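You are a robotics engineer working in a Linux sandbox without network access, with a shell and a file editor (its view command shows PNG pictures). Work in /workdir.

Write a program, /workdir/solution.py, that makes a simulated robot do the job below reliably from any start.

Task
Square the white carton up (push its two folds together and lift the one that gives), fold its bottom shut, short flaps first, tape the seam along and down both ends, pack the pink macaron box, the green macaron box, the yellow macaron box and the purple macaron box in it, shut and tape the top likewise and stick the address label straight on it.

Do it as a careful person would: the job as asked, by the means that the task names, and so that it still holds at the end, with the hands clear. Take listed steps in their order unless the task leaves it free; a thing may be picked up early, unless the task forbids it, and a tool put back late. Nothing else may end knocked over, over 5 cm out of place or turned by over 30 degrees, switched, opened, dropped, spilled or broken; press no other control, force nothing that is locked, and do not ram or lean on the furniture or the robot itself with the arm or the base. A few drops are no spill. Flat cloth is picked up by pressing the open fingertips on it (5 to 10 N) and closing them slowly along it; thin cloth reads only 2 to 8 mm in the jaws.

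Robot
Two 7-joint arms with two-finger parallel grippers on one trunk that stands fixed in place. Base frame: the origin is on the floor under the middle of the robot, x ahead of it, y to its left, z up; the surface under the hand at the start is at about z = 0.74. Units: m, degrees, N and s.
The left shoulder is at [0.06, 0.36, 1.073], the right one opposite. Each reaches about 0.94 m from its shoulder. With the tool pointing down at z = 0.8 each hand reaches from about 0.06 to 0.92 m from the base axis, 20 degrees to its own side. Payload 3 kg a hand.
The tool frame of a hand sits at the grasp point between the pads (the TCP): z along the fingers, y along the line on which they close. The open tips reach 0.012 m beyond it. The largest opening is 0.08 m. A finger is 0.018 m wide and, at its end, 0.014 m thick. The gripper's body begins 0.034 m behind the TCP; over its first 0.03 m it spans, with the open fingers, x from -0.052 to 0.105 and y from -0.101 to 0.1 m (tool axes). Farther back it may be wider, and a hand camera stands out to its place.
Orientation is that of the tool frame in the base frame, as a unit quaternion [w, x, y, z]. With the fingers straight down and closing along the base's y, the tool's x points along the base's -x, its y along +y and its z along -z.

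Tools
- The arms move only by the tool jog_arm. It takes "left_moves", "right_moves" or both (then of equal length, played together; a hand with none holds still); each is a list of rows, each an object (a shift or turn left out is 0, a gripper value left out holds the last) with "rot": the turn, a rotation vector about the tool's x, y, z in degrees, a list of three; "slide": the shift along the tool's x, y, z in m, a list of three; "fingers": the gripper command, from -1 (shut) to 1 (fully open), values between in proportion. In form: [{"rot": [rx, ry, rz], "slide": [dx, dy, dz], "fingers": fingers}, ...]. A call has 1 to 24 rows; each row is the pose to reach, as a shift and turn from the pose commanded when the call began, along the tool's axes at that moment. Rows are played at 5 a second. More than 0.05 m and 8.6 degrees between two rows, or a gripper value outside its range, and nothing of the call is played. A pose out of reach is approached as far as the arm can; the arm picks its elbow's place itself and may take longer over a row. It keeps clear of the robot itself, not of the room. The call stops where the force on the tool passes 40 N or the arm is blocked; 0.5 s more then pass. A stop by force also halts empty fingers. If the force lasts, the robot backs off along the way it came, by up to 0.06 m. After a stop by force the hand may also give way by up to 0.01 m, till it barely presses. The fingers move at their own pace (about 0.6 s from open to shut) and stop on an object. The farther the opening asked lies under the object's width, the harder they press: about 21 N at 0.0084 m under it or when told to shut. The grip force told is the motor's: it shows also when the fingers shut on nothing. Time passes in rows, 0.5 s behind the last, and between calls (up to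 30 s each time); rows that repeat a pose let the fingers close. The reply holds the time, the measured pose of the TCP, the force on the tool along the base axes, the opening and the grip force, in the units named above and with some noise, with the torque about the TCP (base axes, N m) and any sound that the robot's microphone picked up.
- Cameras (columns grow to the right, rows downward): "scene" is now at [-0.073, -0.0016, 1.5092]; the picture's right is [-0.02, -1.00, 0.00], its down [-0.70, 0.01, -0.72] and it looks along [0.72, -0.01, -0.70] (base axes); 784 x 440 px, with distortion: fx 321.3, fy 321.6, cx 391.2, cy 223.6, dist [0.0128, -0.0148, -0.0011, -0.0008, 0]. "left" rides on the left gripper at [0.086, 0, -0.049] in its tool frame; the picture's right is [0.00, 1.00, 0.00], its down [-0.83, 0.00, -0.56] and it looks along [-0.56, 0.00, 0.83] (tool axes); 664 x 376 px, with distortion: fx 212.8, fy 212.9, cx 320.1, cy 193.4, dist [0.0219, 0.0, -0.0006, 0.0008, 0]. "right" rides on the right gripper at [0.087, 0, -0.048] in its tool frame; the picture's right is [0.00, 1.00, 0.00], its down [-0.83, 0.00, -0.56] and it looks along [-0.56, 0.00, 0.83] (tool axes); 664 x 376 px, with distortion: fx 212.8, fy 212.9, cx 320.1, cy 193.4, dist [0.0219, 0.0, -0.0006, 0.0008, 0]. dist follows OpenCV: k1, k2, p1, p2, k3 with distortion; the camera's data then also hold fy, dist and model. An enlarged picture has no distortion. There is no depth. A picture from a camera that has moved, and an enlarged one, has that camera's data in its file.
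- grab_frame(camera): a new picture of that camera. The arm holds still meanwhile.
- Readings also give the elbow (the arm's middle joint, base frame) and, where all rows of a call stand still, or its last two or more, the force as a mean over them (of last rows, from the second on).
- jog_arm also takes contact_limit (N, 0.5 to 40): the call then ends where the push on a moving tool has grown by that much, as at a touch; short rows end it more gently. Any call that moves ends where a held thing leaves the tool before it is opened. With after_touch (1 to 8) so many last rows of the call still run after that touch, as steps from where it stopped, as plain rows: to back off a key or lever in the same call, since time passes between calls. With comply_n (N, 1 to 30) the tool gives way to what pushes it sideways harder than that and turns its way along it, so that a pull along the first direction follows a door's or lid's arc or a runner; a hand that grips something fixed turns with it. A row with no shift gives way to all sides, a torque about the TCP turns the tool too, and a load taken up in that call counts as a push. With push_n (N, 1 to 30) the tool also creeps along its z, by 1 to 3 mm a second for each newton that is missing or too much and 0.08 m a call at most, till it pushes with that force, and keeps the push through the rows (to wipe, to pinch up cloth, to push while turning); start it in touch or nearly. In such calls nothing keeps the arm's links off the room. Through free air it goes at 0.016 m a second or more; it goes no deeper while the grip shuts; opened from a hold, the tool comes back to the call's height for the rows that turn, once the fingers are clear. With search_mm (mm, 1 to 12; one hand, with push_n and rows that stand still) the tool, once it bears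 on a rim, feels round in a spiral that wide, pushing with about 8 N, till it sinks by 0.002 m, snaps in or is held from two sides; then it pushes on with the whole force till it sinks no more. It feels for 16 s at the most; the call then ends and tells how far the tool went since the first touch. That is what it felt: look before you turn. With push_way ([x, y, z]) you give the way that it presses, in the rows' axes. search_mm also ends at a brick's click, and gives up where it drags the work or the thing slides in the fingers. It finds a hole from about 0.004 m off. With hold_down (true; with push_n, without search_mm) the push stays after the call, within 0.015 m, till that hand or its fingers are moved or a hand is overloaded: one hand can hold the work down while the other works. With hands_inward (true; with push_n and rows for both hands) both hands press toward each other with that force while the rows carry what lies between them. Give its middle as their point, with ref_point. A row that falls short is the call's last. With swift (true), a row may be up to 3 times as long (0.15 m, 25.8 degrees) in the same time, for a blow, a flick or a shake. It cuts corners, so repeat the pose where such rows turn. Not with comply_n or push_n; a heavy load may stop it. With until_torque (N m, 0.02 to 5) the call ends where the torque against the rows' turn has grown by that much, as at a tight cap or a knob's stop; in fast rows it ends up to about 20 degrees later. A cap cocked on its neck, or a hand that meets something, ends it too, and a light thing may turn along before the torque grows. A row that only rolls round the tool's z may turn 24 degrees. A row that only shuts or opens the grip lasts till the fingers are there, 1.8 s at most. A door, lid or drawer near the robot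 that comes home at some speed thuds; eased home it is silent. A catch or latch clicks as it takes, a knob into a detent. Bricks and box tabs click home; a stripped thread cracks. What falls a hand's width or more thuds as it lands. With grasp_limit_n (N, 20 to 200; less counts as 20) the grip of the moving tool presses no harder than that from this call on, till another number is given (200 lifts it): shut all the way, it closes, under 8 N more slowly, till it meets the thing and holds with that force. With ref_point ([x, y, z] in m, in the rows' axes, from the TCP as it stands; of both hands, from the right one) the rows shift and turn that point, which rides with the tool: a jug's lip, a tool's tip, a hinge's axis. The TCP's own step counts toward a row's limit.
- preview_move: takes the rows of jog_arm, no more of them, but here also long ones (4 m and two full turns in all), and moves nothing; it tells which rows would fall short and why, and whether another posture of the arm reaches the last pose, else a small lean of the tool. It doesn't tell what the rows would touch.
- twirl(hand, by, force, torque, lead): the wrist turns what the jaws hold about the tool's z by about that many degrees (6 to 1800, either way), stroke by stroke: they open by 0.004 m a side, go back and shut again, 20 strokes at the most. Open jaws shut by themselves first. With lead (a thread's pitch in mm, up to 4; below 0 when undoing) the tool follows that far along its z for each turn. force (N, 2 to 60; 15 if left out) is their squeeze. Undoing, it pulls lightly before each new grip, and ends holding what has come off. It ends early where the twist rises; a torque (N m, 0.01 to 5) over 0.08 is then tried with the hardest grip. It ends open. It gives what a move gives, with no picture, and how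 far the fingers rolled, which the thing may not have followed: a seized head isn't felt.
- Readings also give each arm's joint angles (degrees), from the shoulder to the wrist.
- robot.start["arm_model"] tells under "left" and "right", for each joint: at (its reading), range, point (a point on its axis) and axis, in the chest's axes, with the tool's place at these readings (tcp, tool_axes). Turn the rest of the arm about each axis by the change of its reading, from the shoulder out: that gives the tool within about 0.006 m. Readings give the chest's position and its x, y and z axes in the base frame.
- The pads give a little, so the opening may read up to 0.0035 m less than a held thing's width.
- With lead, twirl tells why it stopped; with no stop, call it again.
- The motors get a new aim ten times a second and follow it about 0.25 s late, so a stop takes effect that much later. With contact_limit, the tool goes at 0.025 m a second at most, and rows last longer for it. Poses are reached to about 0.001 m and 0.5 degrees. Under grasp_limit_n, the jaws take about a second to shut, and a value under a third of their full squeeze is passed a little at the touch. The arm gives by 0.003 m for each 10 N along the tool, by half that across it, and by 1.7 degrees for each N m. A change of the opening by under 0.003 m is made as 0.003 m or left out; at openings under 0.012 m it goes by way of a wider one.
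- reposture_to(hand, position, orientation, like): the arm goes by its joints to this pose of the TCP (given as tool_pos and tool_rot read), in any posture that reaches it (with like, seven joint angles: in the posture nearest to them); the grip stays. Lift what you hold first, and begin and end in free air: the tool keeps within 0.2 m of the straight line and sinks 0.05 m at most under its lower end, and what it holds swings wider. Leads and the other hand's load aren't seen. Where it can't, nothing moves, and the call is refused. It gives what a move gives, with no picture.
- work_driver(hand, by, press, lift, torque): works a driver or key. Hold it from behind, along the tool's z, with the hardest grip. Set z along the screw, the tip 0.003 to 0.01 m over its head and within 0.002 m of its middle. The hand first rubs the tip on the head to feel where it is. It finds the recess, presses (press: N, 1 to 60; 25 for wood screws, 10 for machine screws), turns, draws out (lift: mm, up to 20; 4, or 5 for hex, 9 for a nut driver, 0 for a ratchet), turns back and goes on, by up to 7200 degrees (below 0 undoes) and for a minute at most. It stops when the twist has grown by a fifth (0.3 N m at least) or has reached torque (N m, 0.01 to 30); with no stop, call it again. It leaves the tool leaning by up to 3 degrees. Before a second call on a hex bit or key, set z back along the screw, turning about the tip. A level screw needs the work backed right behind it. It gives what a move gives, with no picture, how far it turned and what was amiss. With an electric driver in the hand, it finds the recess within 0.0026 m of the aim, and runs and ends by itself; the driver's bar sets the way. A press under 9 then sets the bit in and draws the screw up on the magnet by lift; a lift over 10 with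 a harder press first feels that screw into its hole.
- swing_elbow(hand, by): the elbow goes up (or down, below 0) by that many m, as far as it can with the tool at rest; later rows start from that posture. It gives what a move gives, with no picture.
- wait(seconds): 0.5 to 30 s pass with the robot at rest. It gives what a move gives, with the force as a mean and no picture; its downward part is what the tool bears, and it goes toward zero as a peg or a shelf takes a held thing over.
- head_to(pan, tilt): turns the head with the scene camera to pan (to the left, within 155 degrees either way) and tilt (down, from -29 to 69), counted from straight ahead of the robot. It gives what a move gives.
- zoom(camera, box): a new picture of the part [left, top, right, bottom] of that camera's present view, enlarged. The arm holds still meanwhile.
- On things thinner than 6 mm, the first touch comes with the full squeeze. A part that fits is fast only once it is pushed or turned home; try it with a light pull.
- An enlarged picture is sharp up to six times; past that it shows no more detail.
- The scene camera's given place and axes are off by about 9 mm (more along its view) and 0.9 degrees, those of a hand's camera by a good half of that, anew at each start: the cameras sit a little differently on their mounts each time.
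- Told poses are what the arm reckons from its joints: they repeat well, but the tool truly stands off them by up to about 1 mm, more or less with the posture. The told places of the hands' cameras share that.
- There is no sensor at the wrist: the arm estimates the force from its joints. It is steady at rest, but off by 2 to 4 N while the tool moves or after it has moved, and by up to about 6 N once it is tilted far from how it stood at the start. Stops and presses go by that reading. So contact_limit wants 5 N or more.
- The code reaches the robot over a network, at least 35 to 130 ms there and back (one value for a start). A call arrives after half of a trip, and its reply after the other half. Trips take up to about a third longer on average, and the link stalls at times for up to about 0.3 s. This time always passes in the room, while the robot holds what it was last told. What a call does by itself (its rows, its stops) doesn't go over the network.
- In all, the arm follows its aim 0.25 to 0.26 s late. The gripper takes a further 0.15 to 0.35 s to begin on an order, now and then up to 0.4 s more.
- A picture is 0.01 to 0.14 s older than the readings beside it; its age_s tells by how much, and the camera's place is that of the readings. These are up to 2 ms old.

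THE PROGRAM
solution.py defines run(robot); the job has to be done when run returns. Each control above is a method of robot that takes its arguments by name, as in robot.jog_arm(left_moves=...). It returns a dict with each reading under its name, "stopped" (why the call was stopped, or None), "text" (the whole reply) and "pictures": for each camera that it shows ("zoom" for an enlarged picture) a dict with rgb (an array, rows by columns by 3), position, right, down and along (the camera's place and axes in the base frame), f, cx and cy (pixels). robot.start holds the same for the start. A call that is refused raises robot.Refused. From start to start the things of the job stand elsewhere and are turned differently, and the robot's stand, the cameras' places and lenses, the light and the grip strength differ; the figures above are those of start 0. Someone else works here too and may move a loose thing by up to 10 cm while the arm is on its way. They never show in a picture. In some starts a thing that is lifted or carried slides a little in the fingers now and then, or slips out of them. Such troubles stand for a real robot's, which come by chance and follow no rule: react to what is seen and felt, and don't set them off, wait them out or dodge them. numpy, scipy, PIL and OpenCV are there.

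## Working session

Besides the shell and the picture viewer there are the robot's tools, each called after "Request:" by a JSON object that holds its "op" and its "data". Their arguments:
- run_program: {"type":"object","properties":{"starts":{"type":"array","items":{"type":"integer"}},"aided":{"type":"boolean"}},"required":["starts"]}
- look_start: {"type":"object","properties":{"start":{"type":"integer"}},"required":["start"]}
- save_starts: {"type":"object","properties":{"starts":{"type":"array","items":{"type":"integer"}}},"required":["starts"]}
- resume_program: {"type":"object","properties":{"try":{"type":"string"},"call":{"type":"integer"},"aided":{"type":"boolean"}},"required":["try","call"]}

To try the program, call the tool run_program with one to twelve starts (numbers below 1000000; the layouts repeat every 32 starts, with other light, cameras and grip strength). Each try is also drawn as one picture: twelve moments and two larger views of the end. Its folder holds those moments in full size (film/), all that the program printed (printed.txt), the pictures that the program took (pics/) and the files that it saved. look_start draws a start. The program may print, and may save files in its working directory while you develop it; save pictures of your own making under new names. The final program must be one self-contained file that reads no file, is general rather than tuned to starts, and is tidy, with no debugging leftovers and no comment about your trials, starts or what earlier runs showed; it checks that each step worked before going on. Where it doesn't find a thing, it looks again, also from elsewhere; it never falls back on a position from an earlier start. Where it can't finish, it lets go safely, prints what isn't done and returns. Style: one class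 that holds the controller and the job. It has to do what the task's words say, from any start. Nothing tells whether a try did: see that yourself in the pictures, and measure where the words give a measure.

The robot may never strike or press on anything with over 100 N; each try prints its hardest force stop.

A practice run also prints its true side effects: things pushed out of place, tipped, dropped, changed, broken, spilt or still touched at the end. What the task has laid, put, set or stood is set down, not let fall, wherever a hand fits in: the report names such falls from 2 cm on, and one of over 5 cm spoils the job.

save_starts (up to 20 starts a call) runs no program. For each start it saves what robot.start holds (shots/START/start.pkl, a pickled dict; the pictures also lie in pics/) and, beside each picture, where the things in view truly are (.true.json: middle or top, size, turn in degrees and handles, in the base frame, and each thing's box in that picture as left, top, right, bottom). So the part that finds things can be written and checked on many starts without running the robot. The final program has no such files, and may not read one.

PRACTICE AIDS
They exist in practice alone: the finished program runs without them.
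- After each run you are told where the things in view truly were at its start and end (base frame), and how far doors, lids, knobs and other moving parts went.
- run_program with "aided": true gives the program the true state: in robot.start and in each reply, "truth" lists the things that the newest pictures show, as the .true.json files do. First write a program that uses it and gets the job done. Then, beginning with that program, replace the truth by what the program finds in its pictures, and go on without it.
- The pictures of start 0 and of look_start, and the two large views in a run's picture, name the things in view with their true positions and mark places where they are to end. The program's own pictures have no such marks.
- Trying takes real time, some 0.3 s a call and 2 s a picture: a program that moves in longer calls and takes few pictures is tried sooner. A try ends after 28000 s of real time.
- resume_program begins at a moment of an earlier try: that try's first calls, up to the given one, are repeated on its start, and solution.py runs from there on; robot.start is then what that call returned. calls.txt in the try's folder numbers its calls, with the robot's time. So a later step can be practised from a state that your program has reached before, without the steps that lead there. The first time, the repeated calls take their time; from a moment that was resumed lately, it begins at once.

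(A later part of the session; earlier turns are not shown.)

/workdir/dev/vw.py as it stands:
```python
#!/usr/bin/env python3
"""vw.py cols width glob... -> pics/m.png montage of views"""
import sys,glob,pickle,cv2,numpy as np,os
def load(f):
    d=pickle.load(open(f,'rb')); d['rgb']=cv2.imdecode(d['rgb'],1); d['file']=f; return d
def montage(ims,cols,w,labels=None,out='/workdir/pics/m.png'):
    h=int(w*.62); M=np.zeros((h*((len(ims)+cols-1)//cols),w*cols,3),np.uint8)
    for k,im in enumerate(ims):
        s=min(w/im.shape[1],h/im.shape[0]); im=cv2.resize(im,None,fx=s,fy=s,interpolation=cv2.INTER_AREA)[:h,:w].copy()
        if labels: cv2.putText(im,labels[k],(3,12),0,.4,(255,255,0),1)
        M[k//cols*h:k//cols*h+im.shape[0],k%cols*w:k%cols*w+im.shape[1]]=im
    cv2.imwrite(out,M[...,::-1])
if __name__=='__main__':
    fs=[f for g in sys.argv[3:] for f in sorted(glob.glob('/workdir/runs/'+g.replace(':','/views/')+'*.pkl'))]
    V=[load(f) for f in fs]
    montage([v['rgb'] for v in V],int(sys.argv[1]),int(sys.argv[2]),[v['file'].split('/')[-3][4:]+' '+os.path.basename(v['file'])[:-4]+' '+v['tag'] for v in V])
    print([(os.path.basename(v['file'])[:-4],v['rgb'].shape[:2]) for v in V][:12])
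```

```bash
cd /workdir/runs; cut -c1-220 043_start29/log.txt | tail -62; tail -20 043_start29/full.txt | cut -c1-400
```

```text
  scan gun [ 0.781 -0.324] 1 no truth | label [0.907 0.252] -4 no truth | pink [0.755 0.243] -25 no truth | green [0.7   0.374] -7 no truth | yellow [ 0.622 -0.518] 77 no truth | purple [ 0.827 -0.483] 8 no truth edge 0.
#33 t54 draw_box:1336<make_handy:1371 R[831 -484 860] F[2 -1 0] o12 | 
#34 t56 draw_box:1337<make_handy:1371 R[831 -484 813] F[1 1 2] o12 | 
#35 t57 draw_box:1338<make_handy:1371 R[831 -484 799] F[1 -1 4] o12 | 
#36 t59 draw_box:1339<make_handy:1371 R[772 -474 799] F[5 -1 4] o12 | 
#37 t63 draw_box:1340<make_handy:1371 R[540 -281 1130] F[0 0 1] o12 | 
#38 t65 park:366<draw_box:1341 R[540 -280 1130] F[2 1 0] o80 | 
  sight purple ['scene'] True 0.96 moved [-57   9] no truth
#40 t70 slide_flat_carton:792<square_up:872 L[698 36 840] F[-1 2 0] o25 R[726 -178 843] F[0 -1 0] o25 | 
  sight flat ('scene', 'left', 'right') True 0.84 moved [0 0] no truth
#44 t72 slide_flat_carton:796<square_up:872 L[698 36 776] F[-1 0 0] o25 R[726 -178 778] F[0 -1 1] o25 | 
#45 t73 slide_flat_carton:797<square_up:872 L[698 36 763] F[-3 2 5] o25 R[726 -178 765] F[-1 0 7] o25 | 
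#46 t76 slide_flat_carton:798<square_up:872 L[609 88 763] F[1 2 4] o25 R[608 -128 765] F[2 -2 8] o25 | 
#47 t77 slide_flat_carton:799<square_up:872 L[608 88 819] F[-2 0 -1] o25 R[608 -128 822] F[1 0 -1] o25 | 
#48 t81 park:366<slide_flat_carton:800 L[541 280 1130] F[1 -1 -1] o80 R[540 -280 1130] F[1 0 0] o80 | 
#49 t82 take_posture:374<park:370 reposture_to R[540 -280 1130] F[0 -1 1] o80 | 
  sight flat ['scene'] True 0.99 moved [ 5 -3] no truth
#52 t85 open_and_stand:833<square_up:874 L[590 193 834] F[-1 0 0] o25 R[593 -238 835] F[1 1 0] o25 | 
  sight flat ('scene', 'left', 'right') True 0.78 moved [0 0] no truth
#56 t88 open_and_stand:836<square_up:874 L[590 193 774] F[-1 0 0] o25 R[594 -238 775] F[0 1 -1] o25 | 
#57 t89 open_and_stand:837<square_up:874 L[591 193 755] F[0 0 1] o25 R[593 -238 754] F[-1 -1 1] o25 | 
#58 t90 open_and_stand:839<square_up:874 L[590 181 754] F[-1 18 3] o25 R[595 -226 753] F[-2 -19 4] o26 | 
#59 t94 open_and_stand:840<square_up:874 L[591 162 855] F[-1 9 2] o25 R[594 -224 752] F[-1 -14 0] o26 | 
#60 t98 open_and_stand:843<square_up:874 L[590 131 962] F[1 1 -1] o25 R[592 -175 963] F[2 -4 -1] o25 | 
#61 t104 open_and_stand:845<square_up:874 L[577 131 960] F[0 2 1] o25 R[578 -176 960] F[1 -1 -1] o26 | 
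#62 t110 open_and_stand:847<square_up:874 L[575 88 960] F[-2 2 1] o25 R[578 -132 960] F[0 -1 -1] o26 | 
#63 t111 open_and_stand:847<square_up:874 L[575 88 960] F[-2 2 1] o25 R[578 -132 961] F[0 -2 -1] o25 | 
#64 t114 open_and_stand:849<square_up:874 L[577 112 900] F[0 2 2] o25 R[578 -156 900] F[0 0 0] o25 | 
#65 t115 open_and_stand:851<square_up:874 L[577 164 900] F[0 -2 1] o25 R[578 -208 900] F[-1 3 0] o25 | 
#66 t120 open_and_stand:852<square_up:874 L[577 182 1145] F[0 1 0] o25 R[577 -227 1144] F[0 1 -1] o25 | 
#67 t121 park:366<square_up:875 L[540 280 1130] F[0 0 0] o80 R[540 -280 1128] F[1 0 0] o80 | 
#68 t122 take_posture:374<park:370 reposture_to R[540 -279 1129] F[0 -1 1] o80 | 
  carton True 0.63 [-1 -3  2 -2 -1] moved [19 -7] 10 
=== stage 1 after call 71 t=122 wall=281
#72 t128 carry_from_within:938<fold_bottom:985 L[447 34 1067] F[0 1 -2] o70 R[740 -95 1066] F[1 0 0] o70 | 
#73 t130 reach_inside:917<carry_from_within:940 L[544 -9 1065] F[-1 -1 -1] o70 R[644 -53 1066] F[1 0 1] o70 | 
#74 t132 reach_inside:918<carry_from_within:940 L[509 7 1004] F[7 -4 -1] o70 R[679 -67 1003] F[-6 4 0] o70 | 
#75 t136 carry:934<carry_from_within:941 L[651 90 1005] F[-3 -6 3] o70 R[614 -92 1005] F[3 4 1] o70 | 
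#76 t137 spread:925<fold_bottom:986 L[661 134 959] F[0 -4 3] o70 R[604 -136 960] F[2 4 5] o70 | 
#77 t139 spread:926<fold_bottom:986 L[655 107 1068] F[0 0 -2] o70 R[610 -107 1069] F[1 0 0] o70 | 
#78 t143 crease_short_flaps:945<fold_bottom:987 L[480 32 1065] F[0 0 0] o70 R[786 -34 1065] F[-1 0 1] o70 | 
#79 t145 crease_short_flaps:946<fold_bottom:987 L[480 32 996] F[0 -1 -1] o70 R[786 -34 996] F[2 2 1] o70 | 
#80 t149 crease_short_flaps:947<fold_bottom:987 L[559 15 923] F[3 -4 6] o70 R[706 -15 924] F[-3 2 8] o70 | 
#81 t157 crease_short_flaps:949<fold_bottom:987 wait L[559 15 923] F[2 -4 6] o70 R[706 -16 923] F[-1 3 6] o70 | 
#82 t159 crease_short_flaps:950<fold_bottom:987 L[568 14 1019] F[1 -2 -1] o70 R[696 -16 1003] F[0 1 0] o70 | 
  LAG left [ -0.  -0. -25.] F2 resync
  LAG right [ -2.  -2. -42.] F1 resync
50, in crease_short_flaps
    self.move_both([self.at_flaps('short', 90, True, 23, 0.055, lift) for lift in (0, 0.1)], speed=0.14)
    ~~~~~~~~~~~~~~^^^^^^^^^^^^^^^^^^^^^^^^^^^^^^^^^^^^^^^^^^^^^^^^^^^^^^^^^^^^^^^^^^^^^^^^^^^^^^^^^^^^^^
  File "solution.py", line 344, in move_both
    return self.move([pair[0] for pair in pairs], [pair[1] for pair in pairs], **options)
           ~~~~~~~~~^^^^^^^^^^^^^^^^^^^^^^^^^^^^^^^^^^^^^^^^^^^^^^^^^^^^^^^^^^^^^^^^^^^^^
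  File "solution.py", line 336, in move
    self.require(may_stop, trouble)
    ~~~~~~~~~~~~^^^^^^^^^^^^^^^^^^^
  File "solution.py", line 284, in require
    raise RuntimeError(trouble)
RuntimeError: the right hand fell short of its goal

#83 t163 park:366<let_go:1493 L[540 280 1131] F[1 -1 0] o80 R[539 -280 1130] F[0 -1 0] o80 | 
#84 t165 take_posture:374<park:370 reposture_to L[540 280 1131] F[1 -2 -1] o80 | 
time: 164.7
left_tool_pos: [0.5397, 0.2796, 1.1306]
left_tool_rot: [0.061, 0.706, 0.703, -0.061]
left_contact_force: [0.7, -1.5, -1.0]
left_torque: [0.1, 0.05, 0.17]
left_opening: 0.0801
left_gripper_force: 0.1
left_joint angles: [15.8, -13.7, -9.0, 125.4, 8.4, 67.1, -86.3]
left_elbow: [0.068, 0.3711, 1.3989]
right_tool_pos: [0.5398, -0.2795, 1.1305]
right_tool_rot: [0.061, -0.703, 0.706, 0.06]
right_contact_force: [0.5, -1.2, -0.1]
right_torque: [0.16, -0.04, 0.0]
right_opening: 0.0798
right_gripper_force: 0.1
right_joint angles: [17.3, -13.8, -10.3, 125.5, 7.9, 66.9, -85.5]
right_elbow: [0.0681, -0.3732, 1.399]
chest position: [-0.0001, -0.0, 1.0731]
chest axes: [[1.0, 0.0, 0.0], [0.0, 1.0, 0.0001], [0.0, -0.0001, 1.0]]
head pan, tilt: [0.0, 47.0]
```

```bash
cd /workdir/runs; cut -c1-240 043_start48/log.txt | head -50 | grep -v '^#'; cut -c1-240 043_start48/log.txt | tail -32; cat 043_start48/stops.txt | cut -c1-300; grep -c LAG 043*/log.txt
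```

```text
=== stage 0 after call 0 t=0 wall=0
  sight flat ['scene'] True 0.99 moved [-10 109] no truth
  sight flat ['scene'] True 0.99 moved [0 0] no truth
  calib True [[7.5, -4.6, -0.3, -0.0, 0.0, -0.8], [2.2, 2.1, -0.6, -0.1, -0.1, 0.3], [0.0, -0.6, 5.3, 0.1, -0.0, -0.3]]
  scan gun [ 0.678 -0.175] 3 no truth | label [0.771 0.405] -5 no truth | pink [0.688 0.44 ] -90 no truth | green [0.577 0.474] -45 no truth | yellow [ 0.877 -0.369] -48 no truth | purple [ 0.578 -0.362] -3 no truth edge 0.5000000000000002 
  sight pink ['scene'] True 0.89 moved [ -4 -24] no truth
  sight flat ('scene', 'left', 'right') True 0.80 moved [0 0] no truth
  sight flat ['scene'] True 0.99 moved [ 6 -1] no truth
  sight flat ('scene', 'left', 'right') True 0.74 moved [0 0] no truth
  carton True 0.73 [ 0 -2 -2 -2 -2] moved [17 -6] 8 
=== stage 1 after call 72 t=122 wall=285
#210 t377 carry:934<carry_from_within:941 L[605 130 925] F[-1 -4 1] o70 R[564 -53 925] F[2 6 0] o70 | 
#211 t382 spread:925<spread_top:1208 L[616 176 872] F[-1 -2 5] o70 R[555 -98 873] F[3 4 3] o70 | 
#212 t383 spread:926<spread_top:1208 L[609 146 990] F[0 0 -1] o70 R[561 -69 989] F[2 1 -1] o70 | 
#213 t386 spread_top:1209<pack:1412 L[438 98 977] F[-1 1 0] o70 R[732 -22 978] F[1 0 0] o70 | 
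#214 t388 reach_inside:917<spread_top:1210 L[500 57 982] F[0 3 0] o70 R[671 20 984] F[1 -1 0] o70 | 
#215 t390 reach_inside:918<spread_top:1210 L[461 66 921] F[5 2 -1] o70 R[710 12 921] F[-4 -2 2] o70 | 
#216 t395 spread:925<spread_top:1211 L[416 74 856] F[1 1 5] o70 R[756 2 858] F[1 1 4] o70 | 
#217 t396 spread:925<spread_top:1211 L[416 74 856] F[1 1 5] o70 R[756 2 858] F[1 1 4] o70 | 
#218 t398 spread:926<spread_top:1211 L[446 68 986] F[0 0 -1] o70 R[725 8 986] F[0 0 -1] o70 | 
#219 t402 spread_top:1212<pack:1412 L[620 195 978] F[-1 1 0] o70 R[551 -118 978] F[1 0 0] o70 | 
#220 t404 park:366<spread_top:1213 L[542 281 1129] F[0 1 -1] o80 R[540 -279 1129] F[1 -3 0] o80 | 
  carton True 0.65 [  2 -54 -56 -45 -45] moved [1 2] -2 
#224 t410 take_box:1283<carry_box:1299 L[682 410 883] F[0 0 0] o66 | 
  sight pink ['left'] True 1.00 moved [ 0 -1] no truth
#226 t412 take_box:1287<carry_box:1299 L[684 409 824] F[-2 0 4] o66 STOP stopped in row 2 (left hand): the force on the tool passed its limit at 40 N (the readings are from after the  | 
  LAG left [ 2.  2. 11.] F5 resync
p):
           ~~~~~~~~~~~~~^^^^^^^^^^^^^
  File "solution.py", line 1287, in take_box
    self.move_one(hand, (pose[0] + Z * 0.03, *pose[1:]))
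    ~~~~~~~~~~~~~^^^^^^^^^^^^^^^^^^^^^^^^^^^^^^^^^^^^^^^
  File "solution.py", line 341, in move_one
    return self.move(**{hand: way}, **options)
           ~~~~~~~~~^^^^^^^^^^^^^^^^^^^^^^^^^^
  File "solution.py", line 336, in move
    self.require(may_stop, trouble)
    ~~~~~~~~~~~~^^^^^^^^^^^^^^^^^^^
  File "solution.py", line 284, in require
    raise RuntimeError(trouble)
RuntimeError: stopped in row 2 (left hand): the force on the tool passed its limit at 40 N (the readings are from after the stop); the commanded pose is now the measured one

#227 t415 park:366<let_go:1493 L[541 279 1129] F[0 0 0] o80 R[540 -281 1130] F[0 -1 -2] o80 | 
#186 time: 330.0
left_tool_pos: [0.5971, 0.0965, 0.9485]
left_tool_rot: [0.217, 0.726, 0.596, -0.264]
left_contact_force: [1.7, 2.0, 0.4]
left_torque: [-0.11, 0.24, -0.37]
left_opening: 0.07
left_gripper_force: 0.2
left_joint angles: [13.6, 17.8, 4.1, 117.5, 51.2, 52.9, -118.8]
left_elbow: [0.229, 0.3128, 1.349]
right_tool_pos: [0.6451, -0.1918, 0.7735]
right_tool_rot: [-0.118, -0.029, 0.993, -0.002]
right_contact_force: [0.9, -0.8, -1.9]
right_torque: [0.06, 0.21, 0.19]
right_opening: 0.0219
right_gripper_force: 27.8
right_joint angles: [9.5, 42.4, 6.4, 100.8, -1.9, 50.3, 12.7]
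right_elbow: [0.3278, -0.3061, 1.2512]
right joints allow a turn about the tool's z of: [130.0, -250.0]
chest position: [0.0001, -0.0001, 1.0729]
chest axes: [[1.0, 0.0, -0.0001], [0.0, 1.0, 0.0], [0.0001, 0.0, 1.0]]
head pan, tilt: [-0.1, 47.1]
stopped in row 1 (right hand): the force on the tool changed by as much as was asked; the commanded pose now lies on the row's line, as far along as the tool got
#226 time: 411.6
left_tool_pos: [0.6839, 0.4093, 0.8242]
left_tool_rot: [-0.043, 0.696, 0.705, 0.131]
left_contact_force: [-1.5, 0.4, 4.3]
left_torque: [-0.2, 0.02, -0.09]
left_opening: 0.0658
left_gripper_force: 0.0
left_joint angles: [7.3, 32.6, -10.8, 115.2, -18.8, 26.3, -74.3]
left_elbow: [0.2981, 0.345, 1.2961]
right_tool_pos: [0.54, -0.2789, 1.1294]
right_tool_rot: [0.062, -0.703, 0.706, 0.061]
right_contact_force: [-0.4, -1.9, -0.4]
right_torque: [0.45, 0.04, -0.02]
right_opening: 0.0799
right_gripper_force: 0.2
right_joint angles: [21.2, -13.9, -13.9, 125.5, 7.2, 66.7, -84.9]
right_elbow: [0.0691, -0.3781, 1.3991]
left joints allow a turn about the tool's z of: [150.0, -240.0]
chest position: [-0.0001, -0.0002, 1.0729]
chest axes: [[1.0, 0.0, 0.0001], [0.0, 1.0, 0.0001], [-0.0001, -0.0001, 1.0]]
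head pan, tilt: [-0.1, 47.1]
stops so far: 1, the hardest at 40 N
stopped in row 2 (left hand): the force on the tool passed its limit at 40 N (the readings are from after the stop); the commanded pose is now the measured one
043_start26/log.txt:4
043_start27/log.txt:3
043_start28/log.txt:3
043_start29/log.txt:2
043_start30/log.txt:0
043_start31/log.txt:0
043_start48/log.txt:4
043_start49/log.txt:7
```

View /workdir/runs/043_start29/film.png

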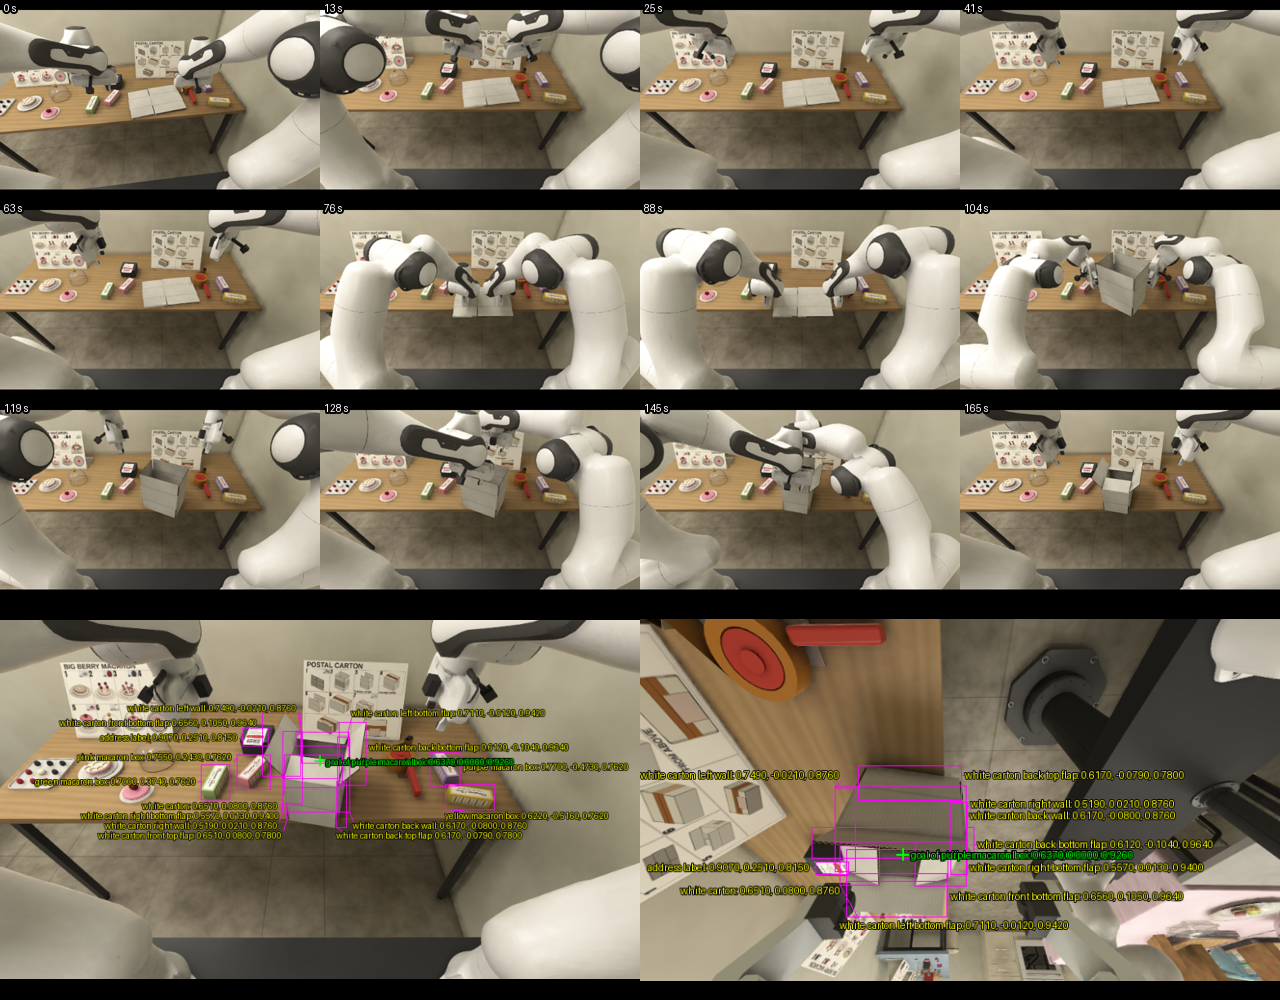

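```bash
cd /workdir/runs; awk '/^#80 /,/^#83 /' 043_start29/full.txt | cut -c1-400; grep scan 043_start29/log.txt | cut -c200-; grep -B1 LAG 043_start{26,27,28,48,49}/log.txt | cut -c1-200
```

```text
#80 crease_short_flaps:947<fold_bottom:987
time: 148.9
left_tool_pos: [0.5592, 0.0149, 0.923]
left_tool_rot: [0.201, 0.102, 0.974, -0.019]
left_contact_force: [3.0, -3.8, 5.6]
left_torque: [0.38, -0.12, 0.26]
left_opening: 0.0699
left_gripper_force: 0.1
left_joint angles: [-8.3, 22.1, 42.2, 125.1, -57.2, 25.7, 66.8]
left_elbow: [0.242, 0.33, 1.3431]
right_tool_pos: [0.7059, -0.0152, 0.9239]
right_tool_rot: [-0.2, 0.102, 0.974, 0.02]
right_contact_force: [-2.8, 2.5, 7.5]
right_torque: [-0.3, -0.07, 0.06]
right_opening: 0.0696
right_gripper_force: 0.1
right_joint angles: [24.8, 64.4, -1.7, 36.6, 14.9, 98.0, 35.3]
right_elbow: [0.3518, -0.2283, 1.1349]
left joints allow a turn about the tool's z of: [280.0, -60.0]
right joints allow a turn about the tool's z of: [80.0, -250.0]
chest position: [-0.0004, 0.0001, 1.0731]
chest axes: [[1.0, 0.0, 0.0003], [0.0, 1.0, 0.0], [-0.0003, 0.0, 1.0]]
head pan, tilt: [0.0, 47.0]
#81 crease_short_flaps:949<fold_bottom:987
time: 157.4
left_tool_pos: [0.5589, 0.0149, 0.9227]
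left_tool_rot: [0.2, 0.103, 0.974, -0.019]
left_contact_force: [2.2, -3.6, 5.6]
left_mean force: [2.35, -3.7, 5.73]
left_torque: [0.43, -0.11, 0.25]
left_opening: 0.0699
left_gripper_force: 0.0
left_joint angles: [-8.3, 22.2, 42.3, 125.1, -57.1, 25.9, 66.7]
left_elbow: [0.242, 0.33, 1.3431]
right_tool_pos: [0.7057, -0.0159, 0.9234]
right_tool_rot: [-0.199, 0.102, 0.974, 0.019]
right_contact_force: [-0.7, 2.7, 6.1]
right_mean force: [-0.83, 2.58, 6.18]
right_torque: [-0.22, -0.04, 0.13]
right_opening: 0.0699
right_gripper_force: 0.1
right_joint angles: [24.8, 64.0, -1.8, 37.4, 14.8, 97.6, 35.2]
right_elbow: [0.352, -0.2279, 1.137]
chest position: [-0.0003, 0.0001, 1.0731]
chest axes: [[1.0, 0.0, 0.0002], [0.0, 1.0, 0.0], [-0.0002, 0.0, 1.0]]
head pan, tilt: [0.0, 47.0]
#82 crease_short_flaps:950<fold_bottom:987
time: 159.0
left_tool_pos: [0.5676, 0.0137, 1.0193]
left_tool_rot: [0.198, 0.101, 0.975, -0.021]
left_contact_force: [0.7, -1.6, -0.9]
left_torque: [0.11, -0.02, 0.29]
left_opening: 0.0699
left_gripper_force: 0.1
left_joint angles: [-20.1, 12.3, 56.2, 123.7, -36.2, 32.5, 49.7]
left_elbow: [0.189, 0.3339, 1.372]
right_tool_pos: [0.696, -0.0155, 1.0028]
right_tool_rot: [-0.201, 0.102, 0.974, 0.021]
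right_contact_force: [-0.3, 1.0, 0.2]
right_torque: [-0.17, -0.23, 0.14]
right_opening: 0.0699
right_gripper_force: 0.1
right_joint angles: [24.3, 65.0, -0.9, 24.1, 15.0, 109.5, 38.5]
right_elbow: [0.353, -0.2289, 1.1319]
right hand out of reach, approached as far as the arm can: row 4 (row 4: the arm is stretched; short by 0.017 m and 0.0 degrees)
left joints allow a turn about the tool's z of: [270.0, -70.0]
right joints allow a turn about the tool's z of: [80.0, -250.0]
chest position: [-0.0001, 0.0001, 1.0731]
chest axes: [[1.0, 0.0, 0.0], [0.0, 1.0, 0.0], [0.0, 0.0, 1.0]]
head pan, tilt: [0.0, 47.0]
#83 park:366<let_go:1493




3] 8 no truth edge 0.5480000000000003 1.0000000000000002 -0.6899999999999998
043_start26/log.txt-#207 t383 spread:925<spread_top:1211 L[413 35 858] F[2 0 4] o70 R[760 -39 857] F[-2 0 3] o70 | 
043_start26/log.txt:  LAG right [ 4. -2.  2.] F3 
043_start26/log.txt-#208 t384 spread:925<spread_top:1211 L[413 35 858] F[2 0 4] o70 R[760 -38 857] F[-2 0 3] o70 | 
043_start26/log.txt:  LAG right [ 4. -2.  2.] F3 
--
043_start26/log.txt-#302 t533 lower_into_carton:1386<<lambda>:1404 R[840 -447 956] F[0 0 -1] o37 STOP stopped in row 4 (right hand): the held thing left the tool; the commanded pose is now the measure
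043_start26/log.txt:  LAG right [ -0.  -0. -53.] F1 resync
--
043_start26/log.txt-#315 t551 lower_into_carton:1386<<lambda>:1404 R[834 -441 943] F[1 -2 -1] o13 STOP stopped in row 4 (right hand): the held thing left the tool; the commanded pose is now the measur
043_start26/log.txt:  LAG right [ -0.  -0. -65.] F2 resync
--
043_start27/log.txt-#241 t453 lower_into_carton:1394<<lambda>:1404 L[483 -58 804] F[-1 1 0] o46 STOP stopped in row 5 (left hand): the force on the tool changed by as much as was asked; the commanded 
043_start27/log.txt:  LAG left [ 1. -1.  4.] F2 
--
043_start27/log.txt-#311 t597 park:366<shut_long_flaps:981 L[539 284 1128] F[0 -1 -1] o80 R[540 -280 1130] F[1 0 -1] o80 | 
043_start27/log.txt:  LAG left [-1.  3. -2.] F2 
--
043_start27/log.txt-#384 t727 park:366<tape_seam:1174 L[540 283 1127] F[0 -1 -1] o80 R[540 -280 1130] F[2 0 -1] o80 | 
043_start27/log.txt:  LAG left [-0.  3. -3.] F2 
--
043_start28/log.txt-#176 t320 turn_upright:1198<<module>:74 L[611 95 949] F[2 3 2] o80 R[579 -96 950] F[-1 -8 0] o80 | 
043_start28/log.txt:  LAG left [ 2.  5. -2.] F4 
043_start28/log.txt-#177 t323 turn_upright:1198<<module>:74 L[612 96 847] F[2 3 1] o80 R[579 -98 848] F[-2 -8 -2] o80 | 
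043_start28/log.txt:  LAG left [ 1.  4. -0.] F4 
043_start28/log.txt-#178 t324 turn_upright:1200<<module>:74 L[612 96 831] F[2 2 1] o80 R[579 -98 832] F[-2 -9 -1] o80 | 
043_start28/log.txt:  LAG left [ 2.  5. -0.] F3 
--
043_start48/log.txt-#73 t129 carry_from_within:938<fold_bottom:985 L[448 182 1067] F[0 1 0] o70 R[731 35 1066] F[0 1 0] o70 | 
043_start48/log.txt:  LAG right [-5. -9. -1.] F1 resync
--
043_start48/log.txt-#150 t265 roll_tape:1052<feel_for_carton:1061 l F[0 1 7] R[733 1 1119] F[2 -1 4] o22 T[-0.1 0. 0. ]  | 
043_start48/log.txt:  LAG right [0. 0. 5.] F4 
043_start48/log.txt-#151 t268 roll_tape:1052<tape_stretch:1083 l F[0 0 6] R[682 13 1121] F[3 -1 5] o22 T[0.3 -0.2 0.2] heard: rip, rip | 
043_start48/log.txt:  LAG right [0. 1. 5.] F6 
--
043_start48/log.txt-#226 t412 take_box:1287<carry_box:1299 L[684 409 824] F[-2 0 4] o66 STOP stopped in row 2 (left hand): the force on the tool passed its limit at 40 N (the readings are from after t
043_start48/log.txt:  LAG left [ 2.  2. 11.] F5 resync
--
043_start49/log.txt-#168 t309 release:715<put_down:732 l F[2 -1 18] R[636 -200 774] F[1 1 0] o50 T[-0.1 0.2 0.1]  | 
043_start49/log.txt:  LAG right [-3.  1.  3.] F2 
--
043_start49/log.txt-#178 t324 turn_upright:1197<<module>:74 L[602 125 852] F[1 6 4] o80 R[569 -68 851] F[-1 -2 -1] o80 | 
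043_start49/log.txt:  LAG right [ 1. -4. -1.] F3 
043_start49/log.txt-#179 t330 turn_upright:1198<<module>:74 L[602 124 950] F[6 5 7] o80 R[568 -66 948] F[-2 -2 -4] o80 | 
043_start49/log.txt:  LAG right [ 1. -4. -3.] F5 
043_start49/log.txt-#180 t333 turn_upright:1198<<module>:74 L[602 125 847] F[1 7 8] o80 R[569 -68 846] F[-4 -2 -1] o80 | 
043_start49/log.txt:  LAG right [ 2. -4. -2.] F4 
043_start49/log.txt-#181 t334 turn_upright:1200<<module>:74 L[602 125 831] F[2 6 7] o80 R[569 -67 830] F[-2 -1 -2] o80 | 
043_start49/log.txt:  LAG right [ 1. -4. -2.] F3 
--
043_start49/log.txt-#289 t540 crease_short_flaps:945<fold_top:991 L[388 81 930] F[0 1 1] o70 R[785 -16 928] F[0 0 -1] o70 | 
043_start49/log.txt:  LAG right [-3.  2. -2.] F1 
--
043_start49/log.txt-#329 t628 lift_gun:1028<use_gun:1145 l F[-1 1 7] R[651 -235 993] F[2 4 0] o0 T[-0.3 -0. 0.1] heard: thud STOP stopped in row 13 (right hand): the held thing left the tool; the comm
043_start49/log.txt:  LAG right [-1.  0. -5.] F4 
```

```bash
cd /workdir/dev; ./vw.py 2 640 043_start48:22* ; cat dry.py dry2.py dry3.py
```

```text
[('221_scene', (443, 784)), ('222_left', (377, 664)), ('223_right', (377, 664)), ('225_left', (377, 664))]
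"""offline dry run: python3 dry.py file.py  -> reach errors and arm-arm clearance for each call"""
import sys
exec(open('/workdir/dev/ik.py').read())
def spheres(h,q,g):
    P,M,pts,axs=fk(h,q,True)
    S=[(0,s*(g/2+.008),.003,.011) for s in (1,-1)]+[(0,s*(g/2+.014),-.02,.013) for s in (1,-1)]
    S+=[(0,y,z,.027) for y in (-.078,-.04,0,.04,.078) for z in (-.055,-.085)]
    S+=[(-.036,0,-.055,.021),(-.036,0,-.072,.021),(.091,0,-.063,.024),(.05,0,-.08,.012)]
    S+=[(0,0,z,.046) for z in (-.135,-.17,-.21,-.235)]+[(0,s*.07,-.13,.025) for s in (1,-1)]
    S=np.array(S); out=[np.c_[P+S[:,:3]@M.T,S[:,3]]]
    W=pts[5]+axs[5]*((P-pts[5])@axs[5]); E=pts[3]+axs[3]*((W-pts[3])@axs[3])
    out.append([np.r_[W+axs[5]*d,.055] for d in (-.04,0,.04)])
    out.append([np.r_[W+(E-W)*t,.065] for t in (.2,.4,.6,.8,1)])
    return np.vstack(out)
class Fake:
    wall=-.55; worst=[9,0,(99,0),9]
    class Refused(Exception): pass
    def __init__(s,q=None):
        s.q=q or {h:np.array(HOME[h],float) for h in (L,R)}; s.g={L:.08,R:.08}; s.t=0; s.n=0
        s.start=pickle.load(open('/workdir/shots/12/start.pkl','rb')); s.start.update(s.read())
        d=json.load(open('/workdir/shots/12/pics/000_scene.true.json')); s.start['truth']=[d[k] for k in d if isinstance(d[k],list)][0]
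    def read(s):
        r={'time':s.t,'stopped':None,'text':'','pictures':{**s.start['pictures'],'zoom':s.start['pictures']['scene']}}
        for h in (L,R):
            P,M=fk(h,s.q[h]); x=Rot.from_matrix(M).as_quat()
            r.update({h+'_tool_pos':P,h+'_tool_rot':[x[3],*x[:3]],h+'_contact_force':[0,0,0],h+'_torque':[0,0,0],h+'_opening':s.g[h],h+'_gripper_force':0,h+'_joint angles':np.round(s.q[h],1),h+'_elbow':elbow(h,s.q[h])})
        return r
    def jog_arm(s,left_moves=None,right_moves=None,**k):
        mv={h:m for h,m in ((L,left_moves),(R,right_moves)) if m}; p0={h:fk(h,s.q[h]) for h in mv}
        far={}; wall=(9,); worst={h:0 for h in mv}; clear=(9,); low={L:9,R:9}; lim={h:(99,0) for h in mv}; s.n+=1
        for i in range(len(next(iter(mv.values())))):
            for h in mv:
                row=mv[h][i]; p,M=p0[h]
                over=np.linalg.norm(p+M@row['slide']-.21*(M@Rot.from_rotvec(np.radians(row['rot'])).as_matrix())[:,2]-A(.06,.36 if h==L else -.36,1.073))-.796
                far[h]=max(far.get(h,-1),round(over,3))
                s.q[h],e,ea,_=follow(h,p+M@row['slide'],M@Rot.from_rotvec(np.radians(row['rot'])).as_matrix(),s.q[h])
                worst[h]=max(worst[h],e+ea/200)
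                lo,hi=np.array(AM[h]['range']).T; m=np.minimum(s.q[h]-lo,hi-s.q[h]); lim[h]=min(lim[h],(round(m.min()),int(m.argmin())+1))
                if 'fingers' in row: s.g[h]=(row['fingers']+1)*.04
            a,b=spheres(L,s.q[L],s.g[L]),spheres(R,s.q[R],s.g[R])
            D=np.linalg.norm(a[:,None,:3]-b[None,:,:3],axis=2)-a[:,None,3]-b[None,:,3]
            clear=min(clear,(round(float(D.min()),3),i,*[int(x) for x in np.unravel_index(D.argmin(),D.shape)]))
            for h,x in ((L,a),(R,b)): low[h]=min(low[h],round(float((x[4:,2]-x[4:,3]).min()),3))
            s.t+=.2; wall=min(wall,(round(float((b[:,1]-b[:,3]).min()-s.wall),3),int((b[:,1]-b[:,3]).argmin())),(round(float(elbow(R,s.q[R])[1]-.09-s.wall),3),99))
        s.t+=.6
        s.worst=[min(s.worst[0],wall[0]),max(s.worst[1],*worst.values()),min(s.worst[2],min(lim.values())),min(s.worst[3],clear[0])]
        if max(far.values())>0: builtins.print('FAR',{h:float(f) for h,f in far.items()})
        bad=wall[0]<.012 or clear[0]<.012 or max(worst.values())>.003 or min(lim.values())[0]<6
        if bad or '-v' in sys.argv: builtins.print('   %s call %d clear %s wall %s el %s'%('!!' if bad else '  ',s.n,clear,wall,np.round(elbow(R,s.q[R])*1000).astype(int)),' '.join('%s err %.3f lim %s low %.3f q%s'%(h[0],worst[h],lim[h],low[h],np.round(s.q[h]).astype(int)) for h in mv))
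        return s.read()
    def reposture_to(s,hand,position,orientation,like=None):
        o=orientation; s.q[hand],e,ea,_=ik(hand,np.array(position),Rot.from_quat([*o[1:],o[0]]).as_matrix(),like or HOME[hand],it=100)
        builtins.print('   repost',hand,round(e,3),round(ea,1),np.round(s.q[hand])); return s.read()
    def swing_elbow(s,hand,by):
        s.q[hand]=swing(hand,s.q[hand],by)
        if '-v' in sys.argv: builtins.print('   swing',round(by,3),np.round(s.q[hand]),np.round(elbow(hand,s.q[hand])*1000))
        return s.read()
    def __getattr__(s,n): return lambda **k: s.read()
if __name__=='__main__':
    import tempfile
    src=''.join(open(f).read() for f in sys.argv[1:] if f.endswith('.py')); os.chdir(tempfile.mkdtemp('_start%s'%os.environ.get('S',12)))
    Bot.ct=lambda s,tag='':None; Bot.st=lambda s,tag='':builtins.print(tag,'#%d'%s.r.n); Bot.snap=lambda s,*a,**k:s.r.start['pictures']['scene']
    exec(src); f=Fake(); run(f); builtins.print('sim time',round(f.t))
"""offline kinematic dry run of the whole job: python3 dry2.py layout [-v]"""
import sys,tempfile
NO=int(sys.argv[1]); exec(open('/workdir/dev/dry.py').read().split("if __name__")[0])
import importlib.util
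sp=importlib.util.spec_from_file_location('sol','/workdir/solution.py'); S=importlib.util.module_from_spec(sp); sp.loader.exec_module(S)
os.chdir(tempfile.mkdtemp('_start%d'%NO))
T={}
for c in ('scene','left','right'): T.update({x['name']:x for x in json.load(open(f'/workdir/shots/{NO}/pics/000_{c}.true.json'))['things']})
T.setdefault('red tape gun',{'name':'red tape gun','centre':[.67,-.325,.77],'yaw':2}); T.setdefault('purple macaron box',{'centre':[.85,-.03,.76],'yaw':-86})
st=pickle.load(open(f'/workdir/shots/{NO}/start.pkl','rb'))
class F2(Fake):
    def read(s):
        r=Fake.read(s); r['text']='heard: rip snap'; r['chest position']=[0,0,1.073]
        for h in (L,R):
            if s.g[h]<.001: r[h+'_opening']=.022 if W[1] in '26' else .046
        return r
W=['','']
class Dry(S.Logged):
    def call(s,control,**k):
        s.n+=1; W[0]=s.where(); W[1]=s.stage; s.robot.n=s.n-1
        import io,contextlib; b=io.StringIO()
        with contextlib.redirect_stdout(b): rep=S.Packer.call(s,control,**k)
        if b.getvalue(): builtins.print(s.stage,W[0],b.getvalue().strip())
        return rep
    def picture(s,*a): pass
    def views_of(s,*a): return [None]
    def fit(s,m,c,g,*a): return g,1
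    def locate(s,look,v,g,*a): return g,1
    def note_thing(s,*a): pass
    def sight(s,n,*a): return n!='label'
    def seen_in_fingers(s): return np.zeros(6),1
    def colour_share(s,*a): return 1
    def find_stripe(s,*a): return 0
    def measure_table(s): pass
    def measure_depth(s): pass
    def draw_box(s,n,h): d=s.plan_draw(n,h); super().draw_box(n,h); s.things[n]=s.things[n][0]+d,s.things[n][1]; builtins.print('drawn',n,d)
    def note_mount(s,*a): pass
    def survey(s):
        s.table_edge=S.EDGES[NO]; s.table_back=S.BACKS[NO]+.08*(NO==10); s.table_side=S.SIDES[NO]; s.robot.wall=S.SIDES[NO]-.012
        if not s.things: s.things={n:s.true_thing(n) for n in [*S.NAMES,'flat']}
        s.park(); S.Packer.calibrate(s)
        for x, y, bearing in ((0.55, 0.38, 160), (0.68, 0.3, 100), (0.62, 0.4, 60)):
            s.move(**{hand: [s.lookout(hand, x, y * S.SIDE[hand], 0.38, bearing)] for hand in (L,R)}); s.park()
    def feel_for_carton(s,place,way,force):
        p=S.vec(*place); s.roll_tape(p); p[:2]+=.012*S.vec(*way); s.roll_tape(p); return p
    def has_moved(s,*a): return False
    def find_carton(s,*a): return True
    def box_is_inside(s,*a): return True
    def find_thing(s,n,*a):
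        if n=='flat' and a: s.things[n]=s.true_thing(n)
    def packing_place(s):
        p=super().packing_place(); builtins.print('packing place',p,[float(round(s.room_to_grip(*s.things[n],p),3)) for n in s.unpacked],round(S.rectangle_gap(s.clutter(),p,8,(.117,.082)),3)); return p
    def bring_box_near(s,n,p): super().bring_box_near(n,p); builtins.print('relocated',n,s.things[n])
    def tape_seam(s): builtins.print('taping at',s.centre); super().tape_seam()
    def plan_slide(s):
        w=super().plan_slide(); cl=s.clutter()
        (lambda *a:0)('slide',s.things['flat'],'->',w[-1],'gap %.3f room %.3f'%(min(S.rectangle_gap(cl,*p,(.1373,.195)) for p in w),S.rectangle_gap(cl,*w[-1],(.045,.195)))); return w
f=F2({h:np.array(st[h+'_joint angles'],float) for h in (L,R)}); f.start['truth']=list(T.values())
Dry(f).run(); builtins.print('sim time',round(f.t))
"""taping only: dry3.py x rim(B/T) far [-v] [y=..] [yaw=..]"""
import sys; ARG=sys.argv[1:]; sys.argv=[sys.argv[0],'0']+[a for a in ARG if a=='-v']
exec(open('/workdir/dev/dry2.py').read().split("f=F2(")[0])
def tape(x,rim,y=.04,yaw=-12,gun=(.66,-.25,0),far=60,quiet=True,q3=0):
    f=F2({h:np.array(S.PARK_JOINTS,float) for h in (L,R)}); f.start['truth']=list(T.values())
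    for h in (L,R): f.q[h]=ik(h,*S.Packer.park_pose(h)[:2],f.q[h],it=100)[0]
    f.q[R]=ik(R,*S.Packer.park_pose(R)[:2],f.q[R]+[-q3,0,q3,0,0,0,0],it=100)[0]
    f.start.update(f.read()); P=Dry(f); P.stage='2'; P.rim={'B':S.RIM_BOTTOM_UP,'T':S.RIM_UPRIGHT}[rim]; P.centre=S.vec(x,y,0); P.yaw=yaw
    P.things={'gun':(S.vec(*gun[:2],0),gun[2])}; P.table_side=-.54; P.free_depth=lambda r:x+(.342 if far==60 else .319)
    import io,contextlib
    try:
        with contextlib.redirect_stdout(io.StringIO() if quiet else sys.stdout): P.tape_seam()
    except RuntimeError as e: builtins.print('ERR',e)
    return f.worst
if __name__=='__main__':
    kw={k:eval(v) for k,v in (a.split('=') for a in ARG if '=' in a)}
    if ARG[0]=='all':
        for x in (.475,.485,.5,.53,.56,.58):
            builtins.print(x,*['%s wall %.3f err %.3f lim %s clear %.3f |'%(r,*tape(x,r,**kw)) for r in 'BT'])
    else: builtins.print(tape(float(ARG[0]),ARG[1],quiet=False,**kw))
```

View /workdir/pics/m.png

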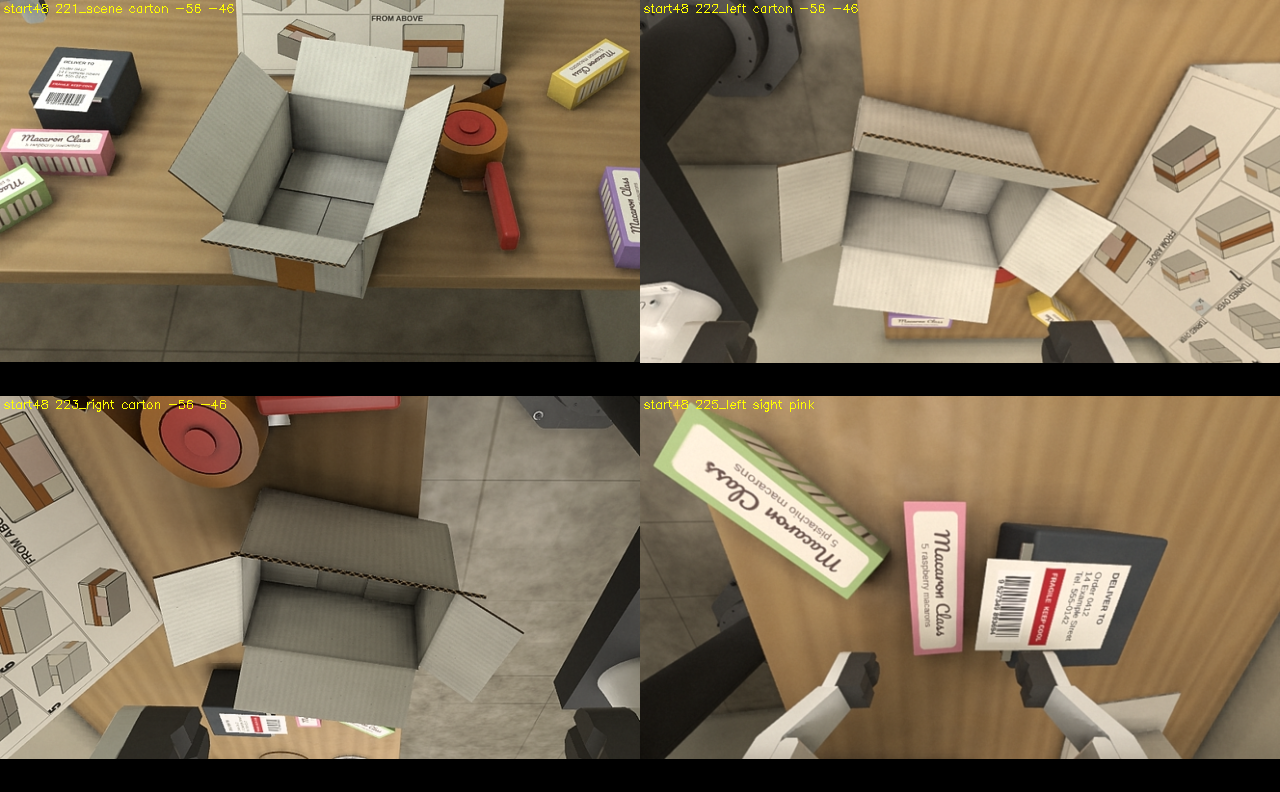

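Request:
{"op": "save_starts", "data": {"starts": [26,27,28,29,30,31]}}

```text
shots/26: start.pkl, pics/000_scene.true.json, pics/000_right.true.json, pics/000_left.true.json
shots/27: start.pkl, pics/000_scene.true.json, pics/000_right.true.json, pics/000_left.true.json
shots/28: start.pkl, pics/000_scene.true.json, pics/000_right.true.json, pics/000_left.true.json
shots/29: start.pkl, pics/000_scene.true.json, pics/000_right.true.json, pics/000_left.true.json
shots/30: start.pkl, pics/000_scene.true.json, pics/000_right.true.json, pics/000_left.true.json
shots/31: start.pkl, pics/000_scene.true.json, pics/000_right.true.json, pics/000_left.true.json
```

```bash
cd /workdir/runs; for d in 043*; do echo $d $(grep -m1 'scan gun' $d/log.txt | sed 's/.*edge//'); done; cat ../dev/dryall.sh
```

```text
043_start26 0.5000000000000002 0.9480000000000002 -0.5899999999999997
043_start27 0.4480000000000002 0.9160000000000001 -0.6379999999999998
043_start28 0.5000000000000002 0.9520000000000002 -0.5899999999999997
043_start29 0.5480000000000003 1.0000000000000002 -0.6899999999999998
043_start30 0.4520000000000002 0.8520000000000002 -0.5419999999999997
043_start31 0.4480000000000002 0.9080000000000001 -0.6379999999999998
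043_start48 0.5000000000000002 0.9000000000000002 -0.5379999999999997
043_start49 0.5000000000000002 0.9880000000000002 -0.5379999999999997
#!/bin/bash
cd /workdir/dev; echo $@ | tr ' ' '\n' | xargs -P2 -I{} sh -c 'python3 dry2.py {} > /tmp/dry{}.txt 2>&1'; for n in $@; do echo == $n; grep -v repost /tmp/dry$n.txt | grep -v "^The carton\|^sim time\|^packing"| uniq | cut -c1-200|head -6; done
```

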